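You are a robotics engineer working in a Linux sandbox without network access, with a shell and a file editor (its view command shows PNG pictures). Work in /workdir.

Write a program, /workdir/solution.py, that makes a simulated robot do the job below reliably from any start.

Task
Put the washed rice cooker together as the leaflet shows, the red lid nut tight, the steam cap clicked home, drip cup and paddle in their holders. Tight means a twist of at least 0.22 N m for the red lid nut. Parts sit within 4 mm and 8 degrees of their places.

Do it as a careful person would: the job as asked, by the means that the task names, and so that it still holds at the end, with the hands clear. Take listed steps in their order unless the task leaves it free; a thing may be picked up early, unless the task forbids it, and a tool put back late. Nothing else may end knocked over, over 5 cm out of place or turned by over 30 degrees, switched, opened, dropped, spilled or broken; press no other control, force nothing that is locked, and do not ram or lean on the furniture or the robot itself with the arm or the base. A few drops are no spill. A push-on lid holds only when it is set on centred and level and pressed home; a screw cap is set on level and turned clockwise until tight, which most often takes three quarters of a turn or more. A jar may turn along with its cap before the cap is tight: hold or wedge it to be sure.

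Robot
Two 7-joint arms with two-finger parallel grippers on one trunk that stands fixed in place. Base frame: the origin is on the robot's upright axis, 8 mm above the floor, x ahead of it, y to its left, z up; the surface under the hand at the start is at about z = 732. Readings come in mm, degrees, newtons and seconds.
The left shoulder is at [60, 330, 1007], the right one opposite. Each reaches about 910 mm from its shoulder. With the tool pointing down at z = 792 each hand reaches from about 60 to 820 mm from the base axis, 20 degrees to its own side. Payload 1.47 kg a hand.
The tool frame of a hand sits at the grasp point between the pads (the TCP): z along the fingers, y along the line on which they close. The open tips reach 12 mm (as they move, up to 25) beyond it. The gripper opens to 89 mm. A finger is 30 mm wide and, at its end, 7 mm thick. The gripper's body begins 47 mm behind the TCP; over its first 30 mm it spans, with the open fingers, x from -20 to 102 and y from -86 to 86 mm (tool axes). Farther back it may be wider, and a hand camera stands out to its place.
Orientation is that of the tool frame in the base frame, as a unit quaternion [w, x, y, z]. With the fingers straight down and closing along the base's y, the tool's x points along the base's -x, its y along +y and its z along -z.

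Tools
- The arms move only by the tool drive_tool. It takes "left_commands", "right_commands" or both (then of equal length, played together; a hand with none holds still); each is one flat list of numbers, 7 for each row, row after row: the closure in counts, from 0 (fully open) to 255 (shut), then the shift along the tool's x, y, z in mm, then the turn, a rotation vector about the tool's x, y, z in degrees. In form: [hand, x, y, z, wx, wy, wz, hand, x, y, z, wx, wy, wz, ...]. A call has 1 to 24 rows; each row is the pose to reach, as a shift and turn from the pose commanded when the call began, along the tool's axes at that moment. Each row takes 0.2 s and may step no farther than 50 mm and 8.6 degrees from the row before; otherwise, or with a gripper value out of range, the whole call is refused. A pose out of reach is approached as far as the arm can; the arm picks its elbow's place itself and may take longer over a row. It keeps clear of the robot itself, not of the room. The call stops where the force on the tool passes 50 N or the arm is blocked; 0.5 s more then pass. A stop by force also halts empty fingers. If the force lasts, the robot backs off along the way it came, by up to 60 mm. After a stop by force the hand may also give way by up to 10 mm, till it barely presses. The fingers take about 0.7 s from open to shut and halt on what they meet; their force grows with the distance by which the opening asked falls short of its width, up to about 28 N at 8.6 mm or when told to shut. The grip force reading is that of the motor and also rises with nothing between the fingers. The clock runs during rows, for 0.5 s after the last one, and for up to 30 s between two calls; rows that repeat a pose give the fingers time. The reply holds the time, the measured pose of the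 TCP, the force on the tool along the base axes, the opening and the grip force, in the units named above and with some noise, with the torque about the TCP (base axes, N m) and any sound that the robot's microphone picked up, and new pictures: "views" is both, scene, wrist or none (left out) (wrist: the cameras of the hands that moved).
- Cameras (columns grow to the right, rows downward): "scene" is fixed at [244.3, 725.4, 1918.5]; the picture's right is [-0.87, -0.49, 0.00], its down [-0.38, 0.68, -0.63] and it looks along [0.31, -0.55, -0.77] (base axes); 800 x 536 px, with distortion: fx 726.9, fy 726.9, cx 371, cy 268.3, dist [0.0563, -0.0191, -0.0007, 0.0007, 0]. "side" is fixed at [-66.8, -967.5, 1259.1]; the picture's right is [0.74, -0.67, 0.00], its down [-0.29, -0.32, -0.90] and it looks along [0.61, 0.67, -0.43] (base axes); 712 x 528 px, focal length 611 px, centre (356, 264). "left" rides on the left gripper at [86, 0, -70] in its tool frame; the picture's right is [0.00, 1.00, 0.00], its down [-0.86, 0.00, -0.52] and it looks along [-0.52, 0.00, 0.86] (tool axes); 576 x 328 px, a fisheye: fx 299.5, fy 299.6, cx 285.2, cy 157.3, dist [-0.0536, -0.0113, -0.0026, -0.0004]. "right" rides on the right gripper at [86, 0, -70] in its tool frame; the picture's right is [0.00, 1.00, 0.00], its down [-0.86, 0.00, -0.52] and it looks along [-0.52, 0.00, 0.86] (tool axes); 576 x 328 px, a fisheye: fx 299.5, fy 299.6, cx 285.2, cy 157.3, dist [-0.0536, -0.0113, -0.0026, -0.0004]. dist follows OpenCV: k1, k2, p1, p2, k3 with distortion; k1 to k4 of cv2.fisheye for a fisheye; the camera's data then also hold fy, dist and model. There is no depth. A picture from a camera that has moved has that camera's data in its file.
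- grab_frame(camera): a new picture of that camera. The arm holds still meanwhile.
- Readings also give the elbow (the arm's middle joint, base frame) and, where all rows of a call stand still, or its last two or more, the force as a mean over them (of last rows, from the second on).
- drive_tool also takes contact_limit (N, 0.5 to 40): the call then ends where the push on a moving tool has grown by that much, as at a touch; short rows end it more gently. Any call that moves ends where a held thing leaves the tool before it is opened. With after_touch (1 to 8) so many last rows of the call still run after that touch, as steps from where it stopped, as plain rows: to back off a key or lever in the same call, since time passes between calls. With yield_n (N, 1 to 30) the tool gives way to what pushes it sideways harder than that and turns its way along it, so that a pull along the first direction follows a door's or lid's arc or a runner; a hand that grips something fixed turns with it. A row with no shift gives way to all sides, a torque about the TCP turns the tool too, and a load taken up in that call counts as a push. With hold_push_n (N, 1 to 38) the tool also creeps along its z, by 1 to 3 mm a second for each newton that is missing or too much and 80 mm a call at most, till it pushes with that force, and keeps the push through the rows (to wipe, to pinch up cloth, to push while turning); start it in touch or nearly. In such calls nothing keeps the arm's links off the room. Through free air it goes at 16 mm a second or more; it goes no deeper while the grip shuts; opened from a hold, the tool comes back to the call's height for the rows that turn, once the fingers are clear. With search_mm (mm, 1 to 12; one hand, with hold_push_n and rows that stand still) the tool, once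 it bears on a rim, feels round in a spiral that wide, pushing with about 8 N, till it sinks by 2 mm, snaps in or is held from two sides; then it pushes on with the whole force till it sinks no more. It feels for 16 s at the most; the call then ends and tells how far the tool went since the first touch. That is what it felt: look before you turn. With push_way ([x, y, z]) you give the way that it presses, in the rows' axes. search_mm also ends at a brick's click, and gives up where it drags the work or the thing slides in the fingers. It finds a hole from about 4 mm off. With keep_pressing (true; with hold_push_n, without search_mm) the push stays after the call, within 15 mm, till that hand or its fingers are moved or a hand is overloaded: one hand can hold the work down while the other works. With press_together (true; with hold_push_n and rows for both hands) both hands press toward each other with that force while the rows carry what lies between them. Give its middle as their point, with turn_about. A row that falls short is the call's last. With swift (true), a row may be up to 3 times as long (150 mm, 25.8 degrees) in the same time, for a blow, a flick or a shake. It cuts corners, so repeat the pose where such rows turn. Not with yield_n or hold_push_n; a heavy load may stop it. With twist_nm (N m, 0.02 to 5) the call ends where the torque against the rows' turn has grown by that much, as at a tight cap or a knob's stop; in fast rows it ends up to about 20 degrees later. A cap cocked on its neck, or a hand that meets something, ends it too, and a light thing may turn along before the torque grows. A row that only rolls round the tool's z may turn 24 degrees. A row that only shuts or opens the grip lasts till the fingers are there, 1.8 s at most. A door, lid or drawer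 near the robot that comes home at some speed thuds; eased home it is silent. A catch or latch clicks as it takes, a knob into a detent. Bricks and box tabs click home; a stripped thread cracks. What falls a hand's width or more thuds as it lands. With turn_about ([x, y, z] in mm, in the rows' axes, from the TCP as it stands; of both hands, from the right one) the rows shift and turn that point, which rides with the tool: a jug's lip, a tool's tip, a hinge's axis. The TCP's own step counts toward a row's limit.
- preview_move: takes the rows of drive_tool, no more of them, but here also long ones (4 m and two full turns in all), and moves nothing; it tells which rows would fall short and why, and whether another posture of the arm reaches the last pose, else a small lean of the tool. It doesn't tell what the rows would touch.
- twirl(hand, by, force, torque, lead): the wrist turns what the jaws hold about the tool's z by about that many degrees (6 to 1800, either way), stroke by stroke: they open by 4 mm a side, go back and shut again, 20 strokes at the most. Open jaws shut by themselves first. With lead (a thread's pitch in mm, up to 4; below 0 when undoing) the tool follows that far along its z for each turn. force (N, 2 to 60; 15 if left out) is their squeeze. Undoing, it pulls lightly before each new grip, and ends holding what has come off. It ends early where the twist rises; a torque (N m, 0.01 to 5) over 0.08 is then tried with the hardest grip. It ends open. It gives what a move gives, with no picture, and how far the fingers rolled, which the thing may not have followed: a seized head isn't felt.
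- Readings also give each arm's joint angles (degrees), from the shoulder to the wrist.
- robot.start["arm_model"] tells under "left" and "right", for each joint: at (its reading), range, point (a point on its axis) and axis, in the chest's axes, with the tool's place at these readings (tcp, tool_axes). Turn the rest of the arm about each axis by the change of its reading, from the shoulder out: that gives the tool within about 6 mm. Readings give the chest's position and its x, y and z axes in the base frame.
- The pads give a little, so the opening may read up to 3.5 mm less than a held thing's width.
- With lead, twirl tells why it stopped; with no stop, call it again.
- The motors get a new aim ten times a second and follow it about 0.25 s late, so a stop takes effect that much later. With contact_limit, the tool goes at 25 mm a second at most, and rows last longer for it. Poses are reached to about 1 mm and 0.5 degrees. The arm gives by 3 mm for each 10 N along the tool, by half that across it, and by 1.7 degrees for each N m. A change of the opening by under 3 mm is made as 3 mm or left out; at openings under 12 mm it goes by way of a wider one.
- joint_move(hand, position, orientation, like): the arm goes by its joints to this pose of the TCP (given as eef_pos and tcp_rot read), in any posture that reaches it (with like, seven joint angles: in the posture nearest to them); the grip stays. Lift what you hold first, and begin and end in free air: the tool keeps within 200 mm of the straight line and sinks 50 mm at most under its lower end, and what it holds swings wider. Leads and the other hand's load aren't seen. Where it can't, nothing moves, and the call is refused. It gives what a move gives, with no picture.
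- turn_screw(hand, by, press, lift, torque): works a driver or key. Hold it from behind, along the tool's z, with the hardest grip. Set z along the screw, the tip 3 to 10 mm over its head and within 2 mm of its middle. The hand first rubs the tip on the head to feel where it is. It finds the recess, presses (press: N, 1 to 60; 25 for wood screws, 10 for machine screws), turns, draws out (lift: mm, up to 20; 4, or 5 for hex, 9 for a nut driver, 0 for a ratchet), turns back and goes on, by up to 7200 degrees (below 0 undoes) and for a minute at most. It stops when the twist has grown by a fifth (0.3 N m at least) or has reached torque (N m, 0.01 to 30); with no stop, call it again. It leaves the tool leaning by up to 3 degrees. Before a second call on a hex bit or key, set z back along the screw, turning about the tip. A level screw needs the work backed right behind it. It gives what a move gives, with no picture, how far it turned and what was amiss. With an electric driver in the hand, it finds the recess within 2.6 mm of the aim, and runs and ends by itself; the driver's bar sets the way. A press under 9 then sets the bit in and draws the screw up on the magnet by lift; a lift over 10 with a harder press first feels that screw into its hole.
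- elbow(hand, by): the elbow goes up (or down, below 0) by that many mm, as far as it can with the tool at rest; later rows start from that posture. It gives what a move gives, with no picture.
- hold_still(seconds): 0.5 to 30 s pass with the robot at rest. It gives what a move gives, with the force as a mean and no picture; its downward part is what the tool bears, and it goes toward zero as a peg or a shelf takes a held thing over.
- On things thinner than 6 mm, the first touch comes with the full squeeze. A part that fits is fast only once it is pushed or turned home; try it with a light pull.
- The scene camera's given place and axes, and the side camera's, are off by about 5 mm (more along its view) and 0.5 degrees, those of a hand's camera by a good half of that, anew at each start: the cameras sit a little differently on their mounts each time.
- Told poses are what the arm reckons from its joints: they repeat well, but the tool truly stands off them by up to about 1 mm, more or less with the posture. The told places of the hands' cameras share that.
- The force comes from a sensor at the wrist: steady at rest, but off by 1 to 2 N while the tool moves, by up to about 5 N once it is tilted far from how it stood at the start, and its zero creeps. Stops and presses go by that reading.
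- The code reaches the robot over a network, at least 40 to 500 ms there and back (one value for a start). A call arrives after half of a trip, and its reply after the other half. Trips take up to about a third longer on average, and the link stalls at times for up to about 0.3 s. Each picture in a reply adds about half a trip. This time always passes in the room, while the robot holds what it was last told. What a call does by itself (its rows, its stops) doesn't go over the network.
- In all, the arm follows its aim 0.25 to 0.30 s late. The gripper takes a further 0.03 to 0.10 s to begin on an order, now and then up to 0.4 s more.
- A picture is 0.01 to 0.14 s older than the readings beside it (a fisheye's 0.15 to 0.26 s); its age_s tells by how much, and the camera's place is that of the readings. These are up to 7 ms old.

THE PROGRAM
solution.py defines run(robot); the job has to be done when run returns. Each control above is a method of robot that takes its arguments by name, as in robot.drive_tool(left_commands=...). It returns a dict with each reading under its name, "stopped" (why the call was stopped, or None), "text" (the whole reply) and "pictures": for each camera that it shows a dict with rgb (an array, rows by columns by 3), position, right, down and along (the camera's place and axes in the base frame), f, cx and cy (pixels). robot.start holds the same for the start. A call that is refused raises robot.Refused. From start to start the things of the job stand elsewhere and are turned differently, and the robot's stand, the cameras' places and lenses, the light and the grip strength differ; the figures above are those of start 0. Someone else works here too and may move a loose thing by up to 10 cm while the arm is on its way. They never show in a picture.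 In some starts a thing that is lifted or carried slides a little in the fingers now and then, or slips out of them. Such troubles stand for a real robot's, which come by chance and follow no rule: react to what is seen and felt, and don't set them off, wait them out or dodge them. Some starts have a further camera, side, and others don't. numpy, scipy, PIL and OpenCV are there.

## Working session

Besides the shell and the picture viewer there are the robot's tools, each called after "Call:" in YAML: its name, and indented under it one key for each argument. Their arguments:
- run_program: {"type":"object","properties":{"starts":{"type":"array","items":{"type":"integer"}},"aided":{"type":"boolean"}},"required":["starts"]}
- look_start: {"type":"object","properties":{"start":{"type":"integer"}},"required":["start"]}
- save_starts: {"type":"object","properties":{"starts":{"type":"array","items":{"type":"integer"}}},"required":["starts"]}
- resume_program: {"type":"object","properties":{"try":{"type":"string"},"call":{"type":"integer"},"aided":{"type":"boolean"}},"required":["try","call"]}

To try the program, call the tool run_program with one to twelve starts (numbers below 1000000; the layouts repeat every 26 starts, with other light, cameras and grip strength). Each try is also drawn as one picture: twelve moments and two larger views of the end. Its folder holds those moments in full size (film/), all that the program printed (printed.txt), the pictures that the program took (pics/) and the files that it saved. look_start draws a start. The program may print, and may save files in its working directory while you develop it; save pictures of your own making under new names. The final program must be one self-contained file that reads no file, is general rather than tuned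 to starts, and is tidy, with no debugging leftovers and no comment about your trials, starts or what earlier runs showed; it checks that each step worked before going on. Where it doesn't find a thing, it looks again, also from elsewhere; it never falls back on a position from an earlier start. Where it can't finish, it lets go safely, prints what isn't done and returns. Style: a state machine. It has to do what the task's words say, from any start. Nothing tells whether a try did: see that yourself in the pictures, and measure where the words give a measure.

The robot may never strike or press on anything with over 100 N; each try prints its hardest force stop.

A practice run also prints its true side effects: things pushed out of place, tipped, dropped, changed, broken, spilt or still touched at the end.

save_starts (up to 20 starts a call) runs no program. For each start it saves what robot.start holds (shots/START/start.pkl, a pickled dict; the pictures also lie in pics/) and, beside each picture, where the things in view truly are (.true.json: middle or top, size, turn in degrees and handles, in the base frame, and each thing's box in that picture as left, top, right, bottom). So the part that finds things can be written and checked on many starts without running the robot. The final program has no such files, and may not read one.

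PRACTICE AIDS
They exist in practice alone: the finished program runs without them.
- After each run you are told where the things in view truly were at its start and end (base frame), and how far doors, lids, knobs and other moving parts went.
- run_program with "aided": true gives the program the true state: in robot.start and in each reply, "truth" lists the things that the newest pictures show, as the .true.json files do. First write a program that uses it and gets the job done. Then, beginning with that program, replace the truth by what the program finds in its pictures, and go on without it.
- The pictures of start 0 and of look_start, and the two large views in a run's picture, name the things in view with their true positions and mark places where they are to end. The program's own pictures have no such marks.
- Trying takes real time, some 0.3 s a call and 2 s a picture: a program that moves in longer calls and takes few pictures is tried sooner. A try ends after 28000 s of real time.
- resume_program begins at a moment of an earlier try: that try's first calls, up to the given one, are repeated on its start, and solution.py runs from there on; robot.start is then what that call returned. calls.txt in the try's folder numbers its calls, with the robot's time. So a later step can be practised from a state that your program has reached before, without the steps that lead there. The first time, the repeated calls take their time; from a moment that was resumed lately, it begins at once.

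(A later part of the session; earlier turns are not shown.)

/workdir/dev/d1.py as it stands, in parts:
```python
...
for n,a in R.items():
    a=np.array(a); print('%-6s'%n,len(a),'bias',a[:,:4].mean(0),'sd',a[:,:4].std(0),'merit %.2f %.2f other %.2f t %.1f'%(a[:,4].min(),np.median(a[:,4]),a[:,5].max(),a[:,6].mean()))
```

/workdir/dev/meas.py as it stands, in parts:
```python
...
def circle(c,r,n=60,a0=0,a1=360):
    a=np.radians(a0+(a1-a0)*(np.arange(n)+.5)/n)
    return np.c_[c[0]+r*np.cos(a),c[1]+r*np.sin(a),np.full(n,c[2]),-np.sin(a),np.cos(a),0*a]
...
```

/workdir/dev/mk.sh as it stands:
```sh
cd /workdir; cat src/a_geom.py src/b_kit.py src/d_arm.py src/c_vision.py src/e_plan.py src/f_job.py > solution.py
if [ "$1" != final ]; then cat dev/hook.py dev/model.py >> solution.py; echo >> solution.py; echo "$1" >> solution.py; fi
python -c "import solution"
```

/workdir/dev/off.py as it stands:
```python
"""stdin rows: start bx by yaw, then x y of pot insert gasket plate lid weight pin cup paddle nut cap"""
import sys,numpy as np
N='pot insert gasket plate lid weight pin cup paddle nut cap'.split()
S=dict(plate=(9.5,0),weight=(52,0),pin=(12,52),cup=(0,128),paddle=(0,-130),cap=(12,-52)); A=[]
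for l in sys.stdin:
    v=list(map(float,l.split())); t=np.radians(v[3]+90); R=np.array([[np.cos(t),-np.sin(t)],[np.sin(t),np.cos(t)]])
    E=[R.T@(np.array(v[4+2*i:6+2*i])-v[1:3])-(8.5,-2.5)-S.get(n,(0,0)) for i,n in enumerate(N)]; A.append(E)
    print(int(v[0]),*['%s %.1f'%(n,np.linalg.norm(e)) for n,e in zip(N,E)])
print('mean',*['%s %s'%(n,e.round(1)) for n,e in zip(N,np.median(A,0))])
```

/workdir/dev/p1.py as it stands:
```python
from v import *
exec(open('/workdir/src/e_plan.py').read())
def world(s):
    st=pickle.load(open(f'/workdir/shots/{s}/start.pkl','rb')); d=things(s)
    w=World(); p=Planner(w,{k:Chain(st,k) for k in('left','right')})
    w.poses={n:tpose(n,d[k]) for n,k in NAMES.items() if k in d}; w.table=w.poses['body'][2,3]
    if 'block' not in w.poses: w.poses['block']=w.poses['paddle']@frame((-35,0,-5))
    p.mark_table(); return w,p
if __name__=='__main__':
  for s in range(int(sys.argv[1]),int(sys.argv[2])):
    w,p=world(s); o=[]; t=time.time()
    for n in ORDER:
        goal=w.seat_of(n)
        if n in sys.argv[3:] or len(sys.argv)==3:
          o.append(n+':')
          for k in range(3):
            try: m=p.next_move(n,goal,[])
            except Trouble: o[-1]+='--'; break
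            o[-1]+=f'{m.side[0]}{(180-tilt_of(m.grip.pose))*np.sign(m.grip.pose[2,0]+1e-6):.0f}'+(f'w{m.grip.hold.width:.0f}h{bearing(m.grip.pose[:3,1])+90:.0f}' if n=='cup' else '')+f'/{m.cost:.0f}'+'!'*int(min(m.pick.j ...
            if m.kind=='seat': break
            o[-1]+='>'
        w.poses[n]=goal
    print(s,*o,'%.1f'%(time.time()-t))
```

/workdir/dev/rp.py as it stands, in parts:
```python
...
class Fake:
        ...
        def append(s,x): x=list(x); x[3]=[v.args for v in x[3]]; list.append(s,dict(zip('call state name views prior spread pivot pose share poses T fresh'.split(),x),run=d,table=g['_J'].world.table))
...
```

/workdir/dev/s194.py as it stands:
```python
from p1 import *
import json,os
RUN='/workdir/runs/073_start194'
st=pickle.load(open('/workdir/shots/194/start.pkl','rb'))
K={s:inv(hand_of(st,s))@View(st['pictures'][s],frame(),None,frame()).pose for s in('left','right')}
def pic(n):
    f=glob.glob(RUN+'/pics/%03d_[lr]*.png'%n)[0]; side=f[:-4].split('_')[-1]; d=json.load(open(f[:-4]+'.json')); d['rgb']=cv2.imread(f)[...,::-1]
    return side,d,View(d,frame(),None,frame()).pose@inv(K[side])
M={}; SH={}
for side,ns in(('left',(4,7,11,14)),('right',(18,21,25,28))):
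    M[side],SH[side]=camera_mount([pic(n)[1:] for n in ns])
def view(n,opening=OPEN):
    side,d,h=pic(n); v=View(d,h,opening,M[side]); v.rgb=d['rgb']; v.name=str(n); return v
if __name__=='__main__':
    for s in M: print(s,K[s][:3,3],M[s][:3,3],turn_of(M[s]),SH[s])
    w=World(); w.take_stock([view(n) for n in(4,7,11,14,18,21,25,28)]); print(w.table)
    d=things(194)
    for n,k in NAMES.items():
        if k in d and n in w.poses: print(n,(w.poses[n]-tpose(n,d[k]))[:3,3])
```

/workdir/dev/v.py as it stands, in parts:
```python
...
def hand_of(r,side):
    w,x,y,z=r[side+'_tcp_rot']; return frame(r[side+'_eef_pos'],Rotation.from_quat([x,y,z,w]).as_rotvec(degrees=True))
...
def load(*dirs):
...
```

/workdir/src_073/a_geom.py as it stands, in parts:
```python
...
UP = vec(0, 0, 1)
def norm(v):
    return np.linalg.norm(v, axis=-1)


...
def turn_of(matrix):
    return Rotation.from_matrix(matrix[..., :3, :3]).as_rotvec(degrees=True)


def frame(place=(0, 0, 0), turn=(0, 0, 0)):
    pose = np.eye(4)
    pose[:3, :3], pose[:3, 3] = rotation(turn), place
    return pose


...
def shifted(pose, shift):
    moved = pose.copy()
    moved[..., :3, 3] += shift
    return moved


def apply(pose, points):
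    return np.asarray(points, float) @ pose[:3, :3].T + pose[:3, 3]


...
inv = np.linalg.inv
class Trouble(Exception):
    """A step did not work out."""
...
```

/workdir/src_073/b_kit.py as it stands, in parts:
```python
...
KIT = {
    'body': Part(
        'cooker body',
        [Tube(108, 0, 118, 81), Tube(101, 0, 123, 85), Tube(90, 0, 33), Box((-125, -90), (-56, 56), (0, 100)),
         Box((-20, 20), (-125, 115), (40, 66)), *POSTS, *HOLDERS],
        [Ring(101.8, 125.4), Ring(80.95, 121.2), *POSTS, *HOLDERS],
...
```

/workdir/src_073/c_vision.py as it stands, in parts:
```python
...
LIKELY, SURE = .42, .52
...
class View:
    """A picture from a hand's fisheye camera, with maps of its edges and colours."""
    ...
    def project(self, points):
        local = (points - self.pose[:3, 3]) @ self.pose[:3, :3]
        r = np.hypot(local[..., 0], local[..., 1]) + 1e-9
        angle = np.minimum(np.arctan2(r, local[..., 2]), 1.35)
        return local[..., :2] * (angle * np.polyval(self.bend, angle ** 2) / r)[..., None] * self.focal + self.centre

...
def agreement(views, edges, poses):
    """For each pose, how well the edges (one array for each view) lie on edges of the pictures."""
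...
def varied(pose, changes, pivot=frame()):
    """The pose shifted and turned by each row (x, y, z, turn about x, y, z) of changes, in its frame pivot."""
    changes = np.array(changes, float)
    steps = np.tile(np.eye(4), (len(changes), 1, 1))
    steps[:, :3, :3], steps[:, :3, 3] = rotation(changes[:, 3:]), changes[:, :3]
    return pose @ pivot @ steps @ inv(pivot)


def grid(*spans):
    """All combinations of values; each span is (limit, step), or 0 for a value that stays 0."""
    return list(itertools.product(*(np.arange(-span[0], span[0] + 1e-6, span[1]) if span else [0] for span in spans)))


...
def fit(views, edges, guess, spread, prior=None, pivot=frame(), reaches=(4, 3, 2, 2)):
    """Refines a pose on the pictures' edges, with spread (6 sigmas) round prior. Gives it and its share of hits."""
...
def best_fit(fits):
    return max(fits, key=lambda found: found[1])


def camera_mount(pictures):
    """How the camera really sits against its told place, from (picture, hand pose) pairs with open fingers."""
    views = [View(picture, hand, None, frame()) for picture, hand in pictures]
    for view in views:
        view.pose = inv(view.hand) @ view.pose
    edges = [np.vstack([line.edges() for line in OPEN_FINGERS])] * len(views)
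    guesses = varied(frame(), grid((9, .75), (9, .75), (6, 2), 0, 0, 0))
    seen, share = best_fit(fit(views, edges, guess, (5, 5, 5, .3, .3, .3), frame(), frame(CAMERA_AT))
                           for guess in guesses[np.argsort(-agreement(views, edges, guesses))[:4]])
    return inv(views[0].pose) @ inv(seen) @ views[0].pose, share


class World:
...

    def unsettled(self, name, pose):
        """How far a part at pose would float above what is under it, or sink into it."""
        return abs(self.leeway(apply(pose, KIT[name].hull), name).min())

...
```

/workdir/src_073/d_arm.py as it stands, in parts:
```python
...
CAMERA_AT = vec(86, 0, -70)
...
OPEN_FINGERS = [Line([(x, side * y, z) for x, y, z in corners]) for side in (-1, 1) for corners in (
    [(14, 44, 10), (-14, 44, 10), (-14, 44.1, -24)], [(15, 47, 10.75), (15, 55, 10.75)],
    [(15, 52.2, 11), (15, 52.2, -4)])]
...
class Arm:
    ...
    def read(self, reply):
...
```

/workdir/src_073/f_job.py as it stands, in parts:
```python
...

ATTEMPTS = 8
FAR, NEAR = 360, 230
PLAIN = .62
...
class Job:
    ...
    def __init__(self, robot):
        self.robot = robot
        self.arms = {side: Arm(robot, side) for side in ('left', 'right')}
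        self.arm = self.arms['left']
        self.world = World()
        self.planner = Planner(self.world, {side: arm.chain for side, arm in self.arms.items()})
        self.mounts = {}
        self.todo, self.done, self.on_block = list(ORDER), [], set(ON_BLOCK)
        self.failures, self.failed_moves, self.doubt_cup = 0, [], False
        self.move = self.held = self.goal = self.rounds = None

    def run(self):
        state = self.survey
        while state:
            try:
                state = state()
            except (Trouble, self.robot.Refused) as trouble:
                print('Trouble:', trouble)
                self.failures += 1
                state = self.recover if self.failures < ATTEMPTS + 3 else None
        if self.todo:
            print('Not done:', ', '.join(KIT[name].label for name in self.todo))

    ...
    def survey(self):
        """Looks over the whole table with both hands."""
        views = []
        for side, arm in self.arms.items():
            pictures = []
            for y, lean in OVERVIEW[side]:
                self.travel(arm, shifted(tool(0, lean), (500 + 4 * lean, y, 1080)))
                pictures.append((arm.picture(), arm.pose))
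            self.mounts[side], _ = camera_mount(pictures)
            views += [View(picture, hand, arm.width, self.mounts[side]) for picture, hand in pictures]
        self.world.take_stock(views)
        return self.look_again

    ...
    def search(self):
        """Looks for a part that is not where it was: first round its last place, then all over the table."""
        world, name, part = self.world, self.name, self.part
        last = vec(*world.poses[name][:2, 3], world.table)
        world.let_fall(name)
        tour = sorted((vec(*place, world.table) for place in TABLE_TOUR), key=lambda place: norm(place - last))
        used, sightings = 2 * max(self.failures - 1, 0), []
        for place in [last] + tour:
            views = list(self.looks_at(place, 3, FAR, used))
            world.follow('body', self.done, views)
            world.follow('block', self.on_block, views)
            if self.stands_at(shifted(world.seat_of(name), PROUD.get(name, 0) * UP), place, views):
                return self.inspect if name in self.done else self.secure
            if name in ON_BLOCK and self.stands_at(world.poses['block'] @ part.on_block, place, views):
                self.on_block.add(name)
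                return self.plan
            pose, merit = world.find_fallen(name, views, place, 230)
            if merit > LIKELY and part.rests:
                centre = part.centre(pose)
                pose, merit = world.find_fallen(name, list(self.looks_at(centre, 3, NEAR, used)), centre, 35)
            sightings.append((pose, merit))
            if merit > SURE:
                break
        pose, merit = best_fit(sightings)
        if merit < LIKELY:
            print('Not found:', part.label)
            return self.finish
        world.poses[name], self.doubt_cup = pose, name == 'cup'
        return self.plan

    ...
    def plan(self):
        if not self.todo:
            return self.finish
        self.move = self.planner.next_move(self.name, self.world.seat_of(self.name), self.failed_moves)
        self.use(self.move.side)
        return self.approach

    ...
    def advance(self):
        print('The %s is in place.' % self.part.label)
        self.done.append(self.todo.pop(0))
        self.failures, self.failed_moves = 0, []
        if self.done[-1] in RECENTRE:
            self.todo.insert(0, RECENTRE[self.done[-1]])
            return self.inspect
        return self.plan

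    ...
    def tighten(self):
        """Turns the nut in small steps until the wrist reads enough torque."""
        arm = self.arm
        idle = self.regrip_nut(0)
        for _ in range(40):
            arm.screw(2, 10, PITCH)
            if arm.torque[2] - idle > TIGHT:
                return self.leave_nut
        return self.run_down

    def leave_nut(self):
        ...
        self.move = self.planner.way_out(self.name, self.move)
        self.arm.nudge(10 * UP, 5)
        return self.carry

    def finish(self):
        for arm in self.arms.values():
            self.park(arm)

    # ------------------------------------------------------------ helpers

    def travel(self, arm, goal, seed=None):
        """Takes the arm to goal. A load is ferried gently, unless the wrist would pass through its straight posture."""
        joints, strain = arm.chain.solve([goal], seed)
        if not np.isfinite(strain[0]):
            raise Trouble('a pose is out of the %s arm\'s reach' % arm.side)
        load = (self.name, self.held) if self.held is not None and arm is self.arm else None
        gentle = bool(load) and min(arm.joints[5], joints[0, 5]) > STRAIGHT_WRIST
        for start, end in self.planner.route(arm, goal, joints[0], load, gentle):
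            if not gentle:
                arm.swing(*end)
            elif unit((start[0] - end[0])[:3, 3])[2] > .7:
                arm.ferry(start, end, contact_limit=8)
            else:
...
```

```bash
cd /workdir/dev; cat > m194.py <<'E'
from s194 import *
P=[pic(n)[1:] for n in(18,21,25,28)]
views=[View(p,h,None,frame()) for p,h in P]
for v in views: v.pose=inv(v.hand)@v.pose
edges=[np.vstack([l.edges() for l in OPEN_FINGERS])]*4
G=varied(frame(),grid((9,.75),(9,.75),(10,2),0,0,0)); a=agreement(views,edges,G); R=[]
for i in np.argsort(-a)[:60]:
    s,sh=fit(views,edges,G[i],(5,5,5,.3,.3,.3),frame(),frame(CAMERA_AT)); R.append((s,sh,a[i],G[i][:3,3],agreement(views,edges,s[None])[0]))
for r in R[:5]+sorted(R,key=lambda r:-r[1])[:5]: print(r[0][:3,3],'%.2f %.2f'%r[1:3],r[3],'%.2f'%r[4])
T=[]
for s in(frame(),best_fit(R[:4])[0],best_fit(R)[0]):
    im=cv2.resize((255*(P[1][0]['rgb'][200:,90:480,::-1]/255)**.55).astype(np.uint8),None,fx=3,fy=3,interpolation=cv2.INTER_CUBIC)
    for q in views[1].project(apply(s,edges[0][:,:3])): cv2.circle(im,tuple(((q-(90,200))*3+1).round().astype(int).tolist()),2,(0,0,255),-1)
    T.append(im)
cv2.imwrite('/tmp/m1.png',np.vstack(T))
E
python m194.py
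```

```text
[ 0.25 -5.34 -8.66] 0.95 0.78 [ 0.   -5.25 -8.  ] 0.80
[ 0.25 -5.34 -8.67] 0.95 0.77 [  0.75  -5.25 -10.  ] 0.80
[ 0.26 -5.34 -8.67] 0.95 0.75 [-0.75 -5.25 -8.  ] 0.80
[ 0.26 -5.34 -8.66] 0.95 0.73 [  0.    -5.25 -10.  ] 0.80
[ 0.25 -5.34 -8.67] 0.95 0.73 [ 0.75 -5.25 -8.  ] 0.80
[ 0.25 -5.34 -8.67] 0.96 0.56 [  0.   -4.5 -10. ] 0.80
[ 0.25 -5.34 -8.66] 0.96 0.56 [  2.25  -5.25 -10.  ] 0.80
[ 0.25 -5.34 -8.67] 0.96 0.54 [  2.25  -4.5  -10.  ] 0.80
[ 0.25 -5.34 -8.66] 0.95 0.78 [ 0.   -5.25 -8.  ] 0.80
[ 0.25 -5.34 -8.67] 0.95 0.77 [  0.75  -5.25 -10.  ] 0.80
```

View /tmp/m1.png

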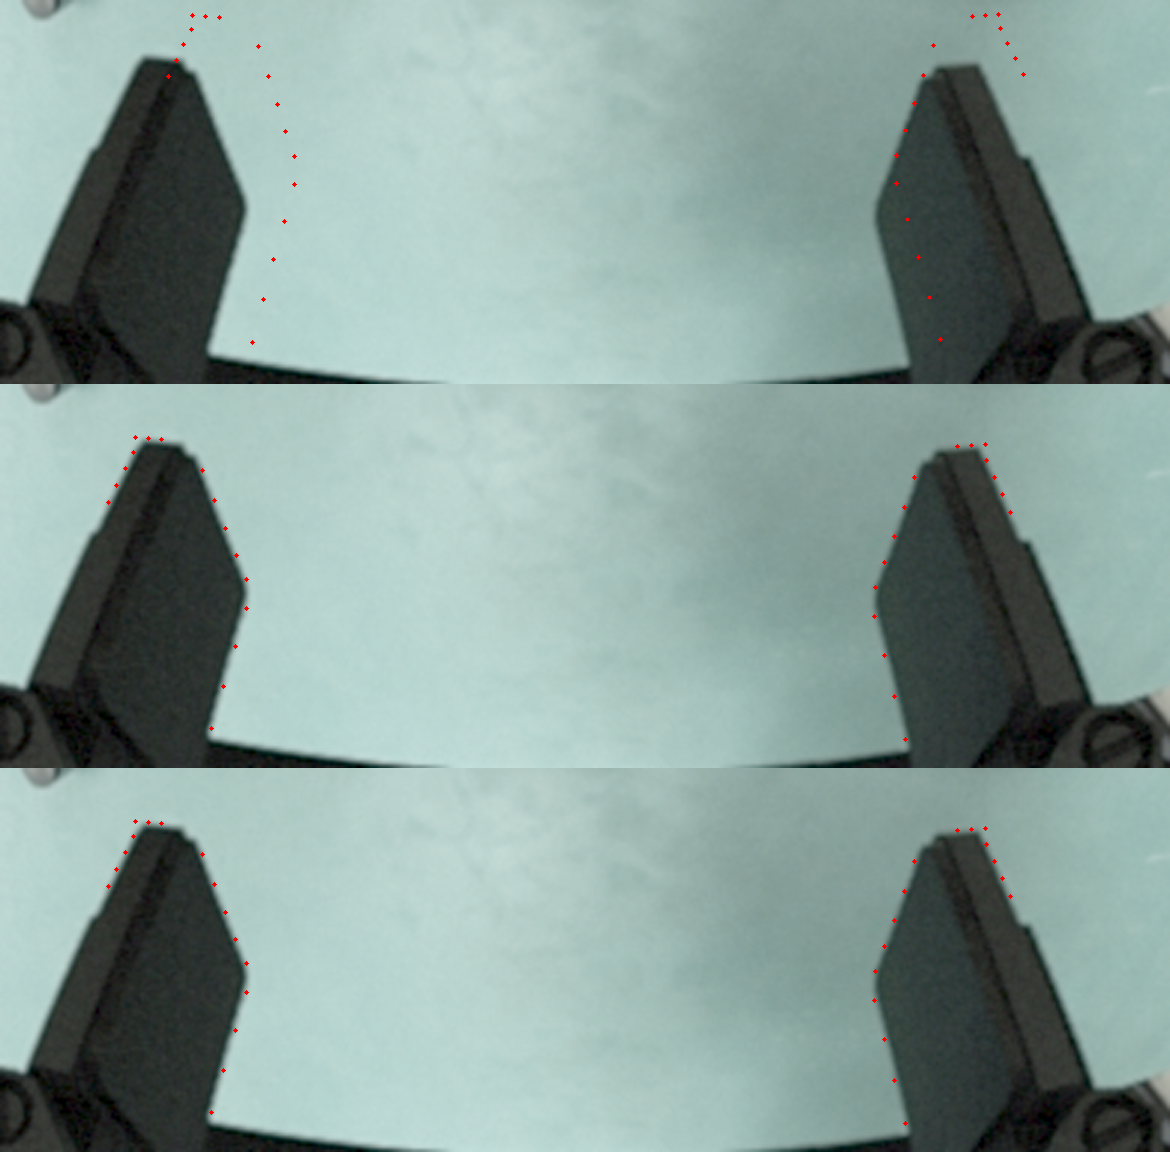

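```bash
cd /workdir; python - <<'E'
def sub(p,*pairs):
    s=open(p).read()
    for a,b in pairs:
        assert s.count(a)==1,(a,s.count(a)); s=s.replace(a,b)
    open(p,'w').write(s)
sub('src/c_vision.py',
("grid((9, .75), (9, .75), (6, 2), 0, 0, 0))","grid((15, .75), (15, .75), (18, 2), 0, 0, 0))"),
("""    def unsettled(self, name, pose):
""","""    def surfaced(self, name, pose):
        \"\"\"The pose, raised by as much as the part would stick into the table.\"\"\"
        return shifted(pose, max(self.table - apply(pose, KIT[name].hull)[:, 2].min(), 0) * UP)

    def unsettled(self, name, pose):
"""))
sub('src/f_job.py',
("ATTEMPTS = 8\n","ATTEMPTS, MOST_MOVES = 8, 20\n"),
("        self.failures, self.failed_moves, self.doubt_cup = 0, [], False\n","        self.moves, self.failures, self.failed_moves, self.doubt_cup = 0, 0, [], False\n"),
("""        if not self.todo:
            return self.finish
        self.move = self.planner""","""        if not self.todo or self.moves >= MOST_MOVES:
            return self.finish
        self.moves += 1
        self.move = self.planner"""),
("        self.failures, self.failed_moves = 0, []\n","        self.moves, self.failures, self.failed_moves = 0, 0, []\n"),
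("""        self.failures += 1
        return self.plan if self.failures < ATTEMPTS else self.finish
""","""        return self.retry(self.plan)
"""),
("""        self.failures += 1
        return self.search if self.failures < ATTEMPTS else self.finish
""","""        return self.retry(self.search)
"""),
("""                return self.leave_nut
        return self.run_down
""","""                return self.leave_nut
        return self.retry(self.run_down)
"""),
("""    # ------------------------------------------------------------ helpers

""","""    # ------------------------------------------------------------ helpers

    def retry(self, state):
        self.failures += 1
        return state if self.failures < ATTEMPTS else self.recover

"""),
("        world.poses[name], self.doubt_cup = pose, name == 'cup'\n","        world.poses[name], self.doubt_cup = world.surfaced(name, pose), name == 'cup'\n"),
("""            self.mounts[side], _ = camera_mount(pictures)
""","""            self.mounts[side], share = camera_mount(pictures)
            if share < LIKELY:
                raise Trouble('the %s camera does not see its fingers' % side)
"""))
E
cd dev; python s194.py; cat > mall.py <<'E'
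from p1 import *
import json,os
st=pickle.load(open('/workdir/shots/0/start.pkl','rb'))
K=inv(hand_of(st,'left'))@View(st['pictures']['left'],frame(),None,frame()).pose; R=[]; t=time.time()
for r in sorted(glob.glob('/workdir/runs/06[347]_*')+glob.glob('/workdir/runs/073_*'))[int(sys.argv[1])::2]:
    for side in('left','right'):
        P=[]
        for f in sorted(glob.glob(r+'/pics/0[0-3][0-9]_%s.png'%side))[1:5]:
            d=json.load(open(f[:-4]+'.json')); d['rgb']=cv2.imread(f)[...,::-1]; P.append((d,View(d,frame(),None,frame()).pose@inv(K)))
        m,sh=camera_mount(P); R.append([*m[:3,3],sh])
        if sh<.85 or norm(m[:3,3])>9: print(r[-12:],side,m[:3,3],turn_of(m),'%.2f'%sh)
R=np.array(R); print(len(R),R.mean(0),R.std(0),abs(R).max(0),R[:,3].min(),(time.time()-t)/len(R))
E
(python mall.py 0 > /tmp/a.txt &); python mall.py 1; sleep 3; cat /tmp/a.txt
```

```text
left [ 85.46  -0.17 -70.27] [0.8  0.26 2.43] [0.01 0.12 0.18] 0.9296875
right [ 86.4   -1.33 -71.7 ] [ 5.18 -4.2   7.52] [ 0.04  0.02 -0.18] 0.95
746.7934823010588
body [0.19 0.99 1.79]
pot [-1.31  1.78  1.79]
insert [-0.94  1.89  1.79]
gasket [1.03 2.4  1.79]
plate [1.41 2.33 1.79]
lid [0.88 2.38 1.79]
nut [-0.8   1.76  1.79]
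cap [-1.98  0.22  0.72]
pin [-2.14  0.54  0.72]
weight [0.02 1.43 1.79]
paddle [0.17 1.7  1.72]
cup [1.8  1.31 1.79]
block [-1.24  0.29  1.79]
40 [0.16 0.05 0.21 0.94] [1.45 1.37 3.69 0.02] [3.32 3.04 7.04 0.98] 0.9044117647058824 1.0655825734138489
40 [-0.25 -0.83  0.03  0.93] [1.89 1.84 3.92 0.01] [4.02 5.64 8.01 0.96] 0.90625 1.0718966245651245
```

```bash
cd /workdir; bash dev/mk.sh final; grep -c "dev hook" solution.py; awk 'length>120' solution.py; cp -r src src_074; python -m pyflakes solution.py 2>&1 | head; cd dev; python off.py <<E
192 685 -122 -92 695 -124 695 -124 695 -124 704 -125 695 -124 747 -127 710 -73 699 2 687 -256 695 -125 704 -177
193 675 -224 -98 683 -227 684 -227 683 -227 693 -229 683 -228 736 -235 703 -178 701 -101 665 -357 684 -228 688 -281
195 654 -176 -86 664 -177 664 -177 663 -177 672 -176 662 -176 715 -173 670 -124 653 -49 673 -308 663 -177 678 -227
196 662 -36 -81 673 -37 672 -37 672 -37 682 -36 672 -38 724 -30 676 15 652 89 690 -166 672 -38 691 -88
197 641 22 -82 651 22 651 22 651 22 660 23 650 21 702 28 655 75 632 147 668 -109 651 21 669 -29
198 681 -118 -87 690 -119 691 -119 691 -120 700 -120 691 -121 743 -118 700 -68 684 8 696 -251 691 -120 705 -172
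199 646 -34 -88 656 -36 657 -36 655 -36 664 -36 654 -36 707 -35 665 16 651 92 659 -167 654 -37 668 -88
200 651 -186 -98 659 -189 659 -189 660 -189 669 -191 659 -189 711 -198 680 -139 678 -64 640 -319 660 -189 663 -242
201 726 -207 -101 733 -211 734 -211 734 -211 744 -212 734 -209 786 -220 757 -161 757 -86 708 -339 734 -210 735 -263
E
```

```text
0
python3.13: No module named pyflakes
192 pot 1.8 insert 1.8 gasket 1.8 plate 1.1 lid 1.8 weight 1.7 pin 2.8 cup 1.6 paddle 2.3 nut 1.6 cap 0.5
193 pot 0.7 insert 1.1 gasket 0.7 plate 0.5 lid 0.3 weight 1.4 pin 0.8 cup 0.2 paddle 0.6 nut 1.0 cap 0.3
195 pot 1.6 insert 1.6 gasket 1.0 plate 1.2 lid 2.0 weight 1.4 pin 1.6 cup 1.4 paddle 1.3 nut 1.0 cap 2.0
196 pot 2.2 insert 1.2 gasket 1.2 plate 1.9 lid 1.5 weight 2.1 pin 1.9 cup 1.3 paddle 1.2 nut 1.5 cap 1.4
197 pot 1.8 insert 1.8 gasket 1.8 plate 1.3 lid 0.4 weight 0.7 pin 1.3 cup 0.5 paddle 1.0 nut 1.3 cap 0.2
198 pot 1.1 insert 1.7 gasket 1.4 plate 1.0 lid 1.7 weight 1.6 pin 1.2 cup 1.1 paddle 1.2 nut 1.4 cap 0.9
199 pot 1.4 insert 2.4 gasket 0.5 plate 0.2 lid 0.6 weight 0.8 pin 0.3 cup 0.9 paddle 0.9 nut 1.0 cap 0.5
200 pot 0.7 insert 0.7 gasket 1.1 plate 0.5 lid 0.7 weight 1.2 pin 2.0 cup 1.6 paddle 1.1 nut 1.1 cap 1.1
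201 pot 0.9 insert 0.2 gasket 0.2 plate 1.2 lid 2.1 weight 1.5 pin 1.9 cup 1.4 paddle 1.1 nut 1.1 cap 1.6
mean pot [1.4 0.6] insert [1.4 0.8] gasket [0.8 0.6] plate [0.6 0.1] lid [-0.   0.3] weight [ 0.9 -0.3] pin [1.1 0.3] cup [ 0.9 -0.5] paddle [-0.5 -0.7] nut [ 1. -0.] cap [0.  0.1]
```

Call:
run_program:
  starts: [194,202,203,204,205,206,207,208,209,210]

```text
start 194: the program ran to its end; ended at 790 s after 485 calls; force stops 0; side effects: none; picture: runs/075_start194/film.png
truly, at the start (base frame, mm): rice cooker body middle [669.0, -167.0, 819.0], turned -90.0 degrees; inner pot middle [856.0, 116.0, 801.0], turned -95.0 degrees; steaming insert middle [630.0, 66.0, 776.0], turned -85.0 degrees; grey sealing gasket middle [589.0, -412.0, 752.0], turned -90.0 degrees; steel pressure plate middle [798.0, -426.0, 771.0], turned -89.0 degrees; cream lid shell middle [660.0, -626.0, 765.0], turned -89.0 degrees; pressure weight middle [489.0, 117.0, 758.0], turned -98.0 degrees; red float pin middle [488.0, 338.0, 765.0], turned -80.0 degrees; drip cup middle [795.0, -605.0, 769.0], turned -115.0 degrees; rice paddle middle [564.0, 326.0, 832.0], turned -80.0 degrees; red lid nut middle [630.0, 210.0, 756.0], turned -76.0 degrees; black steam cap middle [501.0, 295.0, 767.0], turned -80.0 degrees; draining block middle [531.0, 321.0, 766.0], turned -80.0 degrees
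truly, at the end (base frame, mm): rice cooker body middle [669.0, -167.0, 819.0], turned -90.0 degrees; inner pot middle [676.0, -168.0, 836.0], turned -92.0 degrees; steaming insert middle [677.0, -168.0, 815.0], turned -87.0 degrees; grey sealing gasket middle [677.0, -169.0, 875.0], turned -107.0 degrees; steel pressure plate middle [688.0, -169.0, 902.0], turned -91.0 degrees; cream lid shell middle [678.0, -169.0, 905.0], turned -91.0 degrees; pressure weight middle [731.0, -170.0, 926.0], turned -129.0 degrees; red float pin middle [691.0, -117.0, 904.0], turned -122.0 degrees; drip cup middle [678.0, -42.0, 819.0], turned -90.0 degrees; rice paddle middle [677.0, -301.0, 857.0], turned 2.0 degrees; red lid nut middle [678.0, -169.0, 920.0], turned -117.0 degrees; black steam cap middle [688.0, -221.0, 910.0], turned 162.0 degrees; draining block middle [531.0, 321.0, 766.0], turned -80.0 degrees
The inner pot is in place.
The steaming insert is in place.
The sealing gasket is in place.
The pressure plate is in place.
The lid shell is in place.
The red lid nut is in place.
The steam cap is in place.
The float pin is in place.
The pressure weight is in place.
The rice paddle is in place.
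The drip cup is in place.

start 202: the program ran to its end; ended at 1037 s after 593 calls; force stops 0; side effects: none; picture: runs/075_start202/film.png
truly, at the start (base frame, mm): rice cooker body middle [680.0, -120.0, 815.0], turned -92.0 degrees; inner pot middle [869.0, 182.0, 796.0], turned -69.0 degrees; steaming insert middle [642.0, 117.0, 771.0], turned -95.0 degrees; grey sealing gasket middle [602.0, -386.0, 747.0], turned -98.0 degrees; steel pressure plate middle [821.0, -375.0, 767.0], turned -86.0 degrees; cream lid shell middle [581.0, -589.0, 760.0], turned -92.0 degrees; pressure weight middle [718.0, 257.0, 754.0], turned -75.0 degrees; red float pin middle [586.0, 401.0, 760.0], turned -104.0 degrees; drip cup middle [758.0, -551.0, 764.0], turned -127.0 degrees; rice paddle middle [652.0, 359.0, 828.0], turned -104.0 degrees; red lid nut middle [448.0, 126.0, 752.0], turned -65.0 degrees; black steam cap middle [580.0, 356.0, 763.0], turned -104.0 degrees
truly, at the end (base frame, mm): rice cooker body middle [680.0, -120.0, 815.0], turned -92.0 degrees; inner pot middle [691.0, -122.0, 831.0], turned -94.0 degrees; steaming insert middle [691.0, -121.0, 810.0], turned -128.0 degrees; grey sealing gasket middle [689.0, -123.0, 870.0], turned -56.0 degrees; steel pressure plate middle [699.0, -124.0, 898.0], turned -92.0 degrees; cream lid shell middle [689.0, -124.0, 900.0], turned -92.0 degrees; pressure weight middle [742.0, -126.0, 922.0], turned 164.0 degrees; red float pin middle [703.0, -72.0, 899.0], turned -77.0 degrees; drip cup middle [693.0, 5.0, 814.0], turned -93.0 degrees; rice paddle middle [685.0, -254.0, 853.0], turned 2.0 degrees; red lid nut middle [689.0, -124.0, 916.0], turned -105.0 degrees; black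 steam cap middle [700.0, -177.0, 905.0], turned -77.0 degrees; draining block middle [619.0, 367.0, 761.0], turned -104.0 degrees
The inner pot is in place.
The steaming insert is in place.
The sealing gasket is in place.
The pressure plate is in place.
The lid shell is in place.
The red lid nut is in place.
The steam cap is in place.
The float pin is in place.
The pressure weight is in place.
Trouble: the rice paddle slipped out of the fingers
Trouble: the right arm was stopped on its way: stopped in row 16 (right hand): the held thing left the tool; the commanded pose is now the measured one
The rice paddle is in place.
The drip cup is in place.

start 203: the program ran to its end; ended at 1336 s after 640 calls; force stops 0; side effects: none; picture: runs/075_start203/film.png
truly, at the start (base frame, mm): rice cooker body middle [704.0, -122.0, 807.0], turned -92.0 degrees; inner pot middle [888.0, 137.0, 788.0], turned -95.0 degrees; steaming insert middle [586.0, 123.0, 763.0], turned -99.0 degrees; grey sealing gasket middle [606.0, -386.0, 739.0], turned -92.0 degrees; steel pressure plate middle [843.0, -382.0, 759.0], turned -96.0 degrees; cream lid shell middle [598.0, -623.0, 752.0], turned -83.0 degrees; pressure weight middle [708.0, 241.0, 746.0], turned -111.0 degrees; red float pin middle [621.0, 412.0, 752.0], turned -90.0 degrees; drip cup middle [779.0, -560.0, 756.0], turned -73.0 degrees; rice paddle middle [694.0, 387.0, 820.0], turned -90.0 degrees; red lid nut middle [581.0, 242.0, 744.0], turned -108.0 degrees; black steam cap middle [626.0, 367.0, 755.0], turned -90.0 degrees; draining block middle [661.0, 387.0, 753.0], turned -90.0 degrees
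truly, at the end (base frame, mm): rice cooker body middle [704.0, -122.0, 807.0], turned -92.0 degrees; inner pot middle [714.0, -123.0, 823.0], turned -92.0 degrees; steaming insert middle [714.0, -123.0, 802.0], turned -123.0 degrees; grey sealing gasket middle [714.0, -123.0, 862.0], turned -33.0 degrees; steel pressure plate middle [723.0, -124.0, 890.0], turned -93.0 degrees; cream lid shell middle [713.0, -123.0, 892.0], turned -93.0 degrees; pressure weight middle [766.0, -126.0, 914.0], turned 117.0 degrees; red float pin middle [728.0, -72.0, 891.0], turned -63.0 degrees; drip cup middle [716.0, 4.0, 806.0], turned 88.0 degrees; rice paddle middle [709.0, -255.0, 845.0], turned 2.0 degrees; red lid nut middle [713.0, -123.0, 908.0], turned -150.0 degrees; black steam cap middle [722.0, -175.0, 897.0], turned 106.0 degrees; draining block middle [661.0, 387.0, 753.0], turned -90.0 degrees
The inner pot is in place.
The steaming insert is in place.
The sealing gasket is in place.
The pressure plate is in place.
The lid shell is in place.
The red lid nut is in place.
The steam cap is in place.
The float pin is in place.
Trouble: the left arm was stopped on its way: stopped in row 7 (left hand): the held thing left the tool; the commanded pose is now the measured one
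The pressure weight is in place.
Trouble: the right arm was stopped on its way: stopped in row 8 (right hand): the held thing left the tool; the commanded pose is now the measured one
The rice paddle is in place.
The drip cup is in place.

start 204: the program ran to its end; ended at 890 s after 518 calls; force stops 0; side effects: none; picture: runs/075_start204/film.png
truly, at the start (base frame, mm): rice cooker body middle [664.0, -145.0, 823.0], turned -94.0 degrees; inner pot middle [865.0, 158.0, 804.0], turned -104.0 degrees; steaming insert middle [657.0, 91.0, 779.0], turned -98.0 degrees; grey sealing gasket middle [573.0, -397.0, 755.0], turned -95.0 degrees; steel pressure plate middle [842.0, -428.0, 775.0], turned -94.0 degrees; cream lid shell middle [571.0, -631.0, 768.0], turned -118.0 degrees; pressure weight middle [667.0, 220.0, 761.0], turned -69.0 degrees; red float pin middle [626.0, 384.0, 768.0], turned -111.0 degrees; drip cup middle [795.0, -585.0, 772.0], turned -99.0 degrees; rice paddle middle [686.0, 334.0, 836.0], turned -111.0 degrees; red lid nut middle [533.0, 208.0, 760.0], turned -87.0 degrees; black steam cap middle [615.0, 340.0, 771.0], turned -111.0 degrees
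truly, at the end (base frame, mm): rice cooker body middle [664.0, -145.0, 823.0], turned -94.0 degrees; inner pot middle [673.0, -147.0, 839.0], turned -94.0 degrees; steaming insert middle [672.0, -148.0, 818.0], turned -117.0 degrees; grey sealing gasket middle [673.0, -148.0, 878.0], turned -68.0 degrees; steel pressure plate middle [682.0, -147.0, 906.0], turned -95.0 degrees; cream lid shell middle [673.0, -146.0, 908.0], turned -95.0 degrees; pressure weight middle [725.0, -150.0, 929.0], turned -103.0 degrees; red float pin middle [690.0, -96.0, 907.0], turned -110.0 degrees; drip cup middle [681.0, -21.0, 822.0], turned -94.0 degrees; rice paddle middle [664.0, -278.0, 861.0], turned 0.0 degrees; red lid nut middle [673.0, -147.0, 924.0], turned -132.0 degrees; black steam cap middle [681.0, -199.0, 913.0], turned -80.0 degrees; draining block middle [655.0, 346.0, 769.0], turned -111.0 degrees
The inner pot is in place.
The steaming insert is in place.
The sealing gasket is in place.
The pressure plate is in place.
The lid shell is in place.
The red lid nut is in place.
The steam cap is in place.
The float pin is in place.
The pressure weight is in place.
The rice paddle is in place.
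The drip cup is in place.

start 205: the program ran to its end; ended at 844 s after 516 calls; force stops 0; side effects: none; picture: runs/075_start205/film.png
truly, at the start (base frame, mm): rice cooker body middle [679.0, -32.0, 818.0], turned -85.0 degrees; inner pot middle [917.0, 228.0, 800.0], turned -57.0 degrees; steaming insert middle [524.0, 192.0, 775.0], turned -96.0 degrees; grey sealing gasket middle [581.0, -308.0, 751.0], turned -91.0 degrees; steel pressure plate middle [887.0, -272.0, 770.0], turned -85.0 degrees; cream lid shell middle [706.0, -535.0, 764.0], turned -95.0 degrees; pressure weight middle [665.0, 384.0, 757.0], turned -76.0 degrees; red float pin middle [479.0, 455.0, 764.0], turned -87.0 degrees; drip cup middle [845.0, -442.0, 768.0], turned -63.0 degrees; rice paddle middle [554.0, 434.0, 831.0], turned -87.0 degrees; red lid nut middle [657.0, 278.0, 756.0], turned -69.0 degrees; black steam cap middle [486.0, 411.0, 766.0], turned -87.0 degrees
truly, at the end (base frame, mm): rice cooker body middle [679.0, -32.0, 818.0], turned -85.0 degrees; inner pot middle [687.0, -32.0, 835.0], turned -87.0 degrees; steaming insert middle [688.0, -33.0, 814.0], turned -122.0 degrees; grey sealing gasket middle [687.0, -33.0, 874.0], turned -43.0 degrees; steel pressure plate middle [697.0, -33.0, 901.0], turned -86.0 degrees; cream lid shell middle [687.0, -34.0, 904.0], turned -86.0 degrees; pressure weight middle [740.0, -29.0, 925.0], turned -146.0 degrees; red float pin middle [695.0, 19.0, 903.0], turned -177.0 degrees; drip cup middle [677.0, 94.0, 818.0], turned 95.0 degrees; rice paddle middle [700.0, -164.0, 856.0], turned 8.0 degrees; red lid nut middle [687.0, -34.0, 920.0], turned -58.0 degrees; black steam cap middle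 [703.0, -85.0, 909.0], turned 139.0 degrees; draining block middle [520.0, 432.0, 765.0], turned -87.0 degrees
The inner pot is in place.
The steaming insert is in place.
The sealing gasket is in place.
The pressure plate is in place.
The lid shell is in place.
The red lid nut is in place.
The steam cap is in place.
The float pin is in place.
The pressure weight is in place.
The rice paddle is in place.
The drip cup is in place.

start 206: the program ran to its end; ended at 912 s after 525 calls; force stops 0; side effects: none; picture: runs/075_start206/film.png
truly, at the start (base frame, mm): rice cooker body middle [709.0, -108.0, 819.0], turned -89.0 degrees; inner pot middle [824.0, 177.0, 800.0], turned -107.0 degrees; steaming insert middle [604.0, 144.0, 775.0], turned -86.0 degrees; grey sealing gasket middle [581.0, -387.0, 751.0], turned -75.0 degrees; steel pressure plate middle [825.0, -363.0, 771.0], turned -90.0 degrees; cream lid shell middle [683.0, -609.0, 764.0], turned -88.0 degrees; pressure weight middle [641.0, 269.0, 758.0], turned -76.0 degrees; red float pin middle [509.0, 387.0, 764.0], turned -95.0 degrees; drip cup middle [891.0, -491.0, 768.0], turned -98.0 degrees; rice paddle middle [580.0, 355.0, 832.0], turned -95.0 degrees; red lid nut middle [461.0, 217.0, 756.0], turned -93.0 degrees; black steam cap middle [510.0, 342.0, 767.0], turned -95.0 degrees; draining block middle [547.0, 358.0, 765.0], turned -95.0 degrees
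truly, at the end (base frame, mm): rice cooker body middle [709.0, -108.0, 819.0], turned -89.0 degrees; inner pot middle [718.0, -110.0, 835.0], turned -91.0 degrees; steaming insert middle [717.0, -108.0, 814.0], turned -118.0 degrees; grey sealing gasket middle [718.0, -109.0, 874.0], turned -15.0 degrees; steel pressure plate middle [728.0, -109.0, 902.0], turned -90.0 degrees; cream lid shell middle [717.0, -109.0, 904.0], turned -91.0 degrees; pressure weight middle [770.0, -110.0, 926.0], turned 163.0 degrees; red float pin middle [731.0, -57.0, 903.0], turned -46.0 degrees; drip cup middle [717.0, 19.0, 818.0], turned -90.0 degrees; rice paddle middle [719.0, -241.0, 857.0], turned 4.0 degrees; red lid nut middle [718.0, -109.0, 920.0], turned -148.0 degrees; black steam cap middle [729.0, -161.0, 909.0], turned -76.0 degrees; draining block middle [546.0, 358.0, 765.0], turned -95.0 degrees
The inner pot is in place.
The steaming insert is in place.
The sealing gasket is in place.
The pressure plate is in place.
The lid shell is in place.
The red lid nut is in place.
The steam cap is in place.
The float pin is in place.
The pressure weight is in place.
The rice paddle is in place.
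The drip cup is in place.

start 207: the program ran to its end; ended at 990 s after 539 calls; force stops 0; side effects: none; picture: runs/075_start207/film.png
truly, at the start (base frame, mm): rice cooker body middle [674.0, -115.0, 814.0], turned -92.0 degrees; inner pot middle [842.0, 174.0, 796.0], turned -103.0 degrees; steaming insert middle [600.0, 123.0, 771.0], turned -98.0 degrees; grey sealing gasket middle [583.0, -389.0, 747.0], turned -93.0 degrees; steel pressure plate middle [829.0, -369.0, 766.0], turned -94.0 degrees; cream lid shell middle [659.0, -624.0, 760.0], turned -73.0 degrees; pressure weight middle [655.0, 230.0, 753.0], turned -91.0 degrees; red float pin middle [597.0, 413.0, 760.0], turned -107.0 degrees; drip cup middle [864.0, -547.0, 764.0], turned -100.0 degrees; rice paddle middle [660.0, 367.0, 827.0], turned -107.0 degrees; red lid nut middle [509.0, 271.0, 752.0], turned -77.0 degrees; black steam cap middle [589.0, 368.0, 763.0], turned -107.0 degrees; draining block middle [628.0, 377.0, 761.0], turned -107.0 degrees
truly, at the end (base frame, mm): rice cooker body middle [674.0, -115.0, 814.0], turned -92.0 degrees; inner pot middle [682.0, -119.0, 831.0], turned -93.0 degrees; steaming insert middle [682.0, -118.0, 810.0], turned -115.0 degrees; grey sealing gasket middle [682.0, -118.0, 870.0], turned -50.0 degrees; steel pressure plate middle [692.0, -118.0, 897.0], turned -92.0 degrees; cream lid shell middle [682.0, -118.0, 900.0], turned -92.0 degrees; pressure weight middle [735.0, -120.0, 921.0], turned -123.0 degrees; red float pin middle [697.0, -66.0, 899.0], turned -78.0 degrees; drip cup middle [688.0, 10.0, 814.0], turned -92.0 degrees; rice paddle middle [678.0, -249.0, 852.0], turned 0.0 degrees;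 red lid nut middle [683.0, -118.0, 916.0], turned -135.0 degrees; black steam cap middle [692.0, -170.0, 905.0], turned -78.0 degrees; draining block middle [628.0, 377.0, 761.0], turned -107.0 degrees
The inner pot is in place.
The steaming insert is in place.
The sealing gasket is in place.
The pressure plate is in place.
The lid shell is in place.
The red lid nut is in place.
The steam cap is in place.
The float pin is in place.
The pressure weight is in place.
The rice paddle is in place.
The drip cup is in place.

start 208: the program ran to its end; ended at 1078 s after 642 calls; force stops 0; side effects: none; picture: runs/075_start208/film.png
truly, at the start (base frame, mm): rice cooker body middle [669.0, -189.0, 806.0], turned -95.0 degrees; inner pot middle [888.0, 73.0, 788.0], turned -84.0 degrees; steaming insert middle [662.0, 62.0, 763.0], turned -95.0 degrees; grey sealing gasket middle [573.0, -442.0, 739.0], turned -100.0 degrees; steel pressure plate middle [815.0, -469.0, 758.0], turned -97.0 degrees; cream lid shell middle [527.0, -662.0, 752.0], turned -103.0 degrees; pressure weight middle [565.0, 103.0, 745.0], turned -94.0 degrees; red float pin middle [531.0, 323.0, 752.0], turned -87.0 degrees; drip cup middle [722.0, -618.0, 756.0], turned -125.0 degrees; rice paddle middle [606.0, 301.0, 819.0], turned -87.0 degrees; red lid nut middle [713.0, 179.0, 744.0], turned -81.0 degrees; black steam cap middle [538.0, 278.0, 755.0], turned -87.0 degrees; draining block middle [572.0, 299.0, 753.0], turned -87.0 degrees
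truly, at the end (base frame, mm): rice cooker body middle [669.0, -189.0, 806.0], turned -95.0 degrees; inner pot middle [680.0, -191.0, 823.0], turned -97.0 degrees; steaming insert middle [678.0, -188.0, 802.0], turned -117.0 degrees; grey sealing gasket middle [679.0, -191.0, 862.0], turned -81.0 degrees; steel pressure plate middle [687.0, -191.0, 889.0], turned -96.0 degrees; cream lid shell middle [678.0, -191.0, 892.0], turned -96.0 degrees; pressure weight middle [730.0, -196.0, 913.0], turned -94.0 degrees; red float pin middle [696.0, -141.0, 891.0], turned -111.0 degrees; drip cup middle [690.0, -64.0, 806.0], turned -95.0 degrees; rice paddle middle [665.0, -323.0, 844.0], turned -2.0 degrees; red lid nut middle [678.0, -190.0, 908.0], turned -35.0 degrees; black steam cap middle [684.0, -244.0, 897.0], turned -121.0 degrees; draining block middle [572.0, 299.0, 753.0], turned -87.0 degrees
The inner pot is in place.
Trouble: the steaming insert is not where it was
The steaming insert is in place.
Trouble: the right arm was stopped on its way: stopped in row 5 (right hand): the held thing left the tool; the commanded pose is now the measured one
The sealing gasket is in place.
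The pressure plate is in place.
The lid shell is in place.
The red lid nut is in place.
Trouble: the right arm was stopped on its way: stopped in row 15 (right hand): the held thing left the tool; the commanded pose is now the measured one
Trouble: the left arm was stopped on its way: stopped in row 6 (left hand): the held thing left the tool; the commanded pose is now the measured one
Trouble: the steam cap slipped out of the fingers
The steam cap is in place.
The float pin is in place.
Trouble: the right arm was stopped on its way: stopped in row 5 (right hand): the held thing left the tool; the commanded pose is now the measured one
The pressure weight is in place.
The rice paddle is in place.
The drip cup is in place.

start 209: the program ran to its end; ended at 858 s after 545 calls; force stops 1, the hardest at 50 N; side effects: none; picture: runs/075_start209/film.png
truly, at the start (base frame, mm): rice cooker body middle [704.0, -98.0, 819.0], turned -90.0 degrees; inner pot middle [872.0, 208.0, 800.0], turned -98.0 degrees; steaming insert middle [675.0, 148.0, 775.0], turned -88.0 degrees; grey sealing gasket middle [632.0, -349.0, 751.0], turned -92.0 degrees; steel pressure plate middle [870.0, -357.0, 771.0], turned -90.0 degrees; cream lid shell middle [637.0, -572.0, 764.0], turned -102.0 degrees; pressure weight middle [565.0, 157.0, 758.0], turned -84.0 degrees; red float pin middle [629.0, 435.0, 764.0], turned -108.0 degrees; drip cup middle [826.0, -521.0, 768.0], turned -91.0 degrees; rice paddle middle [691.0, 388.0, 832.0], turned -108.0 degrees; red lid nut middle [483.0, 207.0, 756.0], turned -52.0 degrees; black steam cap middle [620.0, 391.0, 767.0], turned -108.0 degrees
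truly, at the end (base frame, mm): rice cooker body middle [704.0, -98.0, 819.0], turned -90.0 degrees; inner pot middle [714.0, -99.0, 835.0], turned -91.0 degrees; steaming insert middle [714.0, -97.0, 814.0], turned -119.0 degrees; grey sealing gasket middle [713.0, -98.0, 874.0], turned -108.0 degrees; steel pressure plate middle [722.0, -99.0, 902.0], turned -91.0 degrees; cream lid shell middle [713.0, -99.0, 904.0], turned -91.0 degrees; pressure weight middle [765.0, -99.0, 926.0], turned -86.0 degrees; red float pin middle [726.0, -46.0, 903.0], turned -91.0 degrees; drip cup middle [713.0, 28.0, 818.0], turned -90.0 degrees; rice paddle middle [714.0, -231.0, 857.0], turned 3.0 degrees; red lid nut middle [712.0, -99.0, 920.0], turned -91.0 degrees; black steam cap middle [724.0, -151.0, 909.0], turned -62.0 degrees; draining block middle [660.0, 399.0, 765.0], turned -108.0 degrees
The inner pot is in place.
The steaming insert is in place.
The sealing gasket is in place.
The pressure plate is in place.
The lid shell is in place.
The red lid nut is in place.
The steam cap is in place.
The float pin is in place.
The pressure weight is in place.
The rice paddle is in place.
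The drip cup is in place.

start 210: the program ran to its end; ended at 1470 s after 841 calls; force stops 0; side effects: none; picture: runs/075_start210/film.png
truly, at the start (base frame, mm): rice cooker body middle [662.0, -161.0, 810.0], turned -97.0 degrees; inner pot middle [917.0, 109.0, 791.0], turned -78.0 degrees; steaming insert middle [692.0, 68.0, 766.0], turned -97.0 degrees; grey sealing gasket middle [506.0, -419.0, 742.0], turned -106.0 degrees; steel pressure plate middle [810.0, -452.0, 762.0], turned -97.0 degrees; cream lid shell middle [584.0, -658.0, 755.0], turned -93.0 degrees; pressure weight middle [755.0, 161.0, 748.0], turned -107.0 degrees; red float pin middle [622.0, 324.0, 755.0], turned -78.0 degrees; drip cup middle [768.0, -633.0, 759.0], turned -79.0 degrees; rice paddle middle [699.0, 315.0, 823.0], turned -78.0 degrees; red lid nut middle [555.0, 138.0, 747.0], turned -66.0 degrees; black steam cap middle [636.0, 281.0, 758.0], turned -78.0 degrees
truly, at the end (base frame, mm): rice cooker body middle [662.0, -161.0, 810.0], turned -97.0 degrees; inner pot middle [672.0, -163.0, 826.0], turned -98.0 degrees; steaming insert middle [670.0, -163.0, 805.0], turned -157.0 degrees; grey sealing gasket middle [671.0, -164.0, 865.0], turned -84.0 degrees; steel pressure plate middle [680.0, -165.0, 893.0], turned -98.0 degrees; cream lid shell middle [671.0, -163.0, 895.0], turned -98.0 degrees; pressure weight middle [723.0, -171.0, 916.0], turned -66.0 degrees; red float pin middle [690.0, -113.0, 894.0], turned -54.0 degrees; drip cup middle [686.0, -37.0, 809.0], turned -97.0 degrees; rice paddle middle [653.0, -295.0, 848.0], turned -4.0 degrees; red lid nut middle [670.0, -163.0, 911.0], turned -95.0 degrees; black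 steam cap middle [675.0, -216.0, 900.0], turned 127.0 degrees
Trouble: the left arm was stopped on its way: stopped in row 7 (left hand): the held thing left the tool; the commanded pose is now the measured one
The inner pot is in place.
Trouble: the steaming insert slipped out of the fingers
The steaming insert is in place.
The sealing gasket is in place.
The pressure plate is in place.
The lid shell is in place.
The red lid nut is in place.
The steam cap is in place.
The float pin is in place.
Trouble: the left arm was stopped on its way: stopped in row 8 (left hand): the held thing left the tool; the commanded pose is now the measured one
Trouble: the right arm was stopped on its way: stopped in row 8 (right hand): the held thing left the tool; the commanded pose is now the measured one
Trouble: the pressure weight slipped out of the fingers
The pressure weight is in place.
The rice paddle is in place.
Trouble: the right arm was stopped on its way: stopped in row 1 (right hand): the held thing left the tool; the commanded pose is now the measured one
The drip cup is in place.
```

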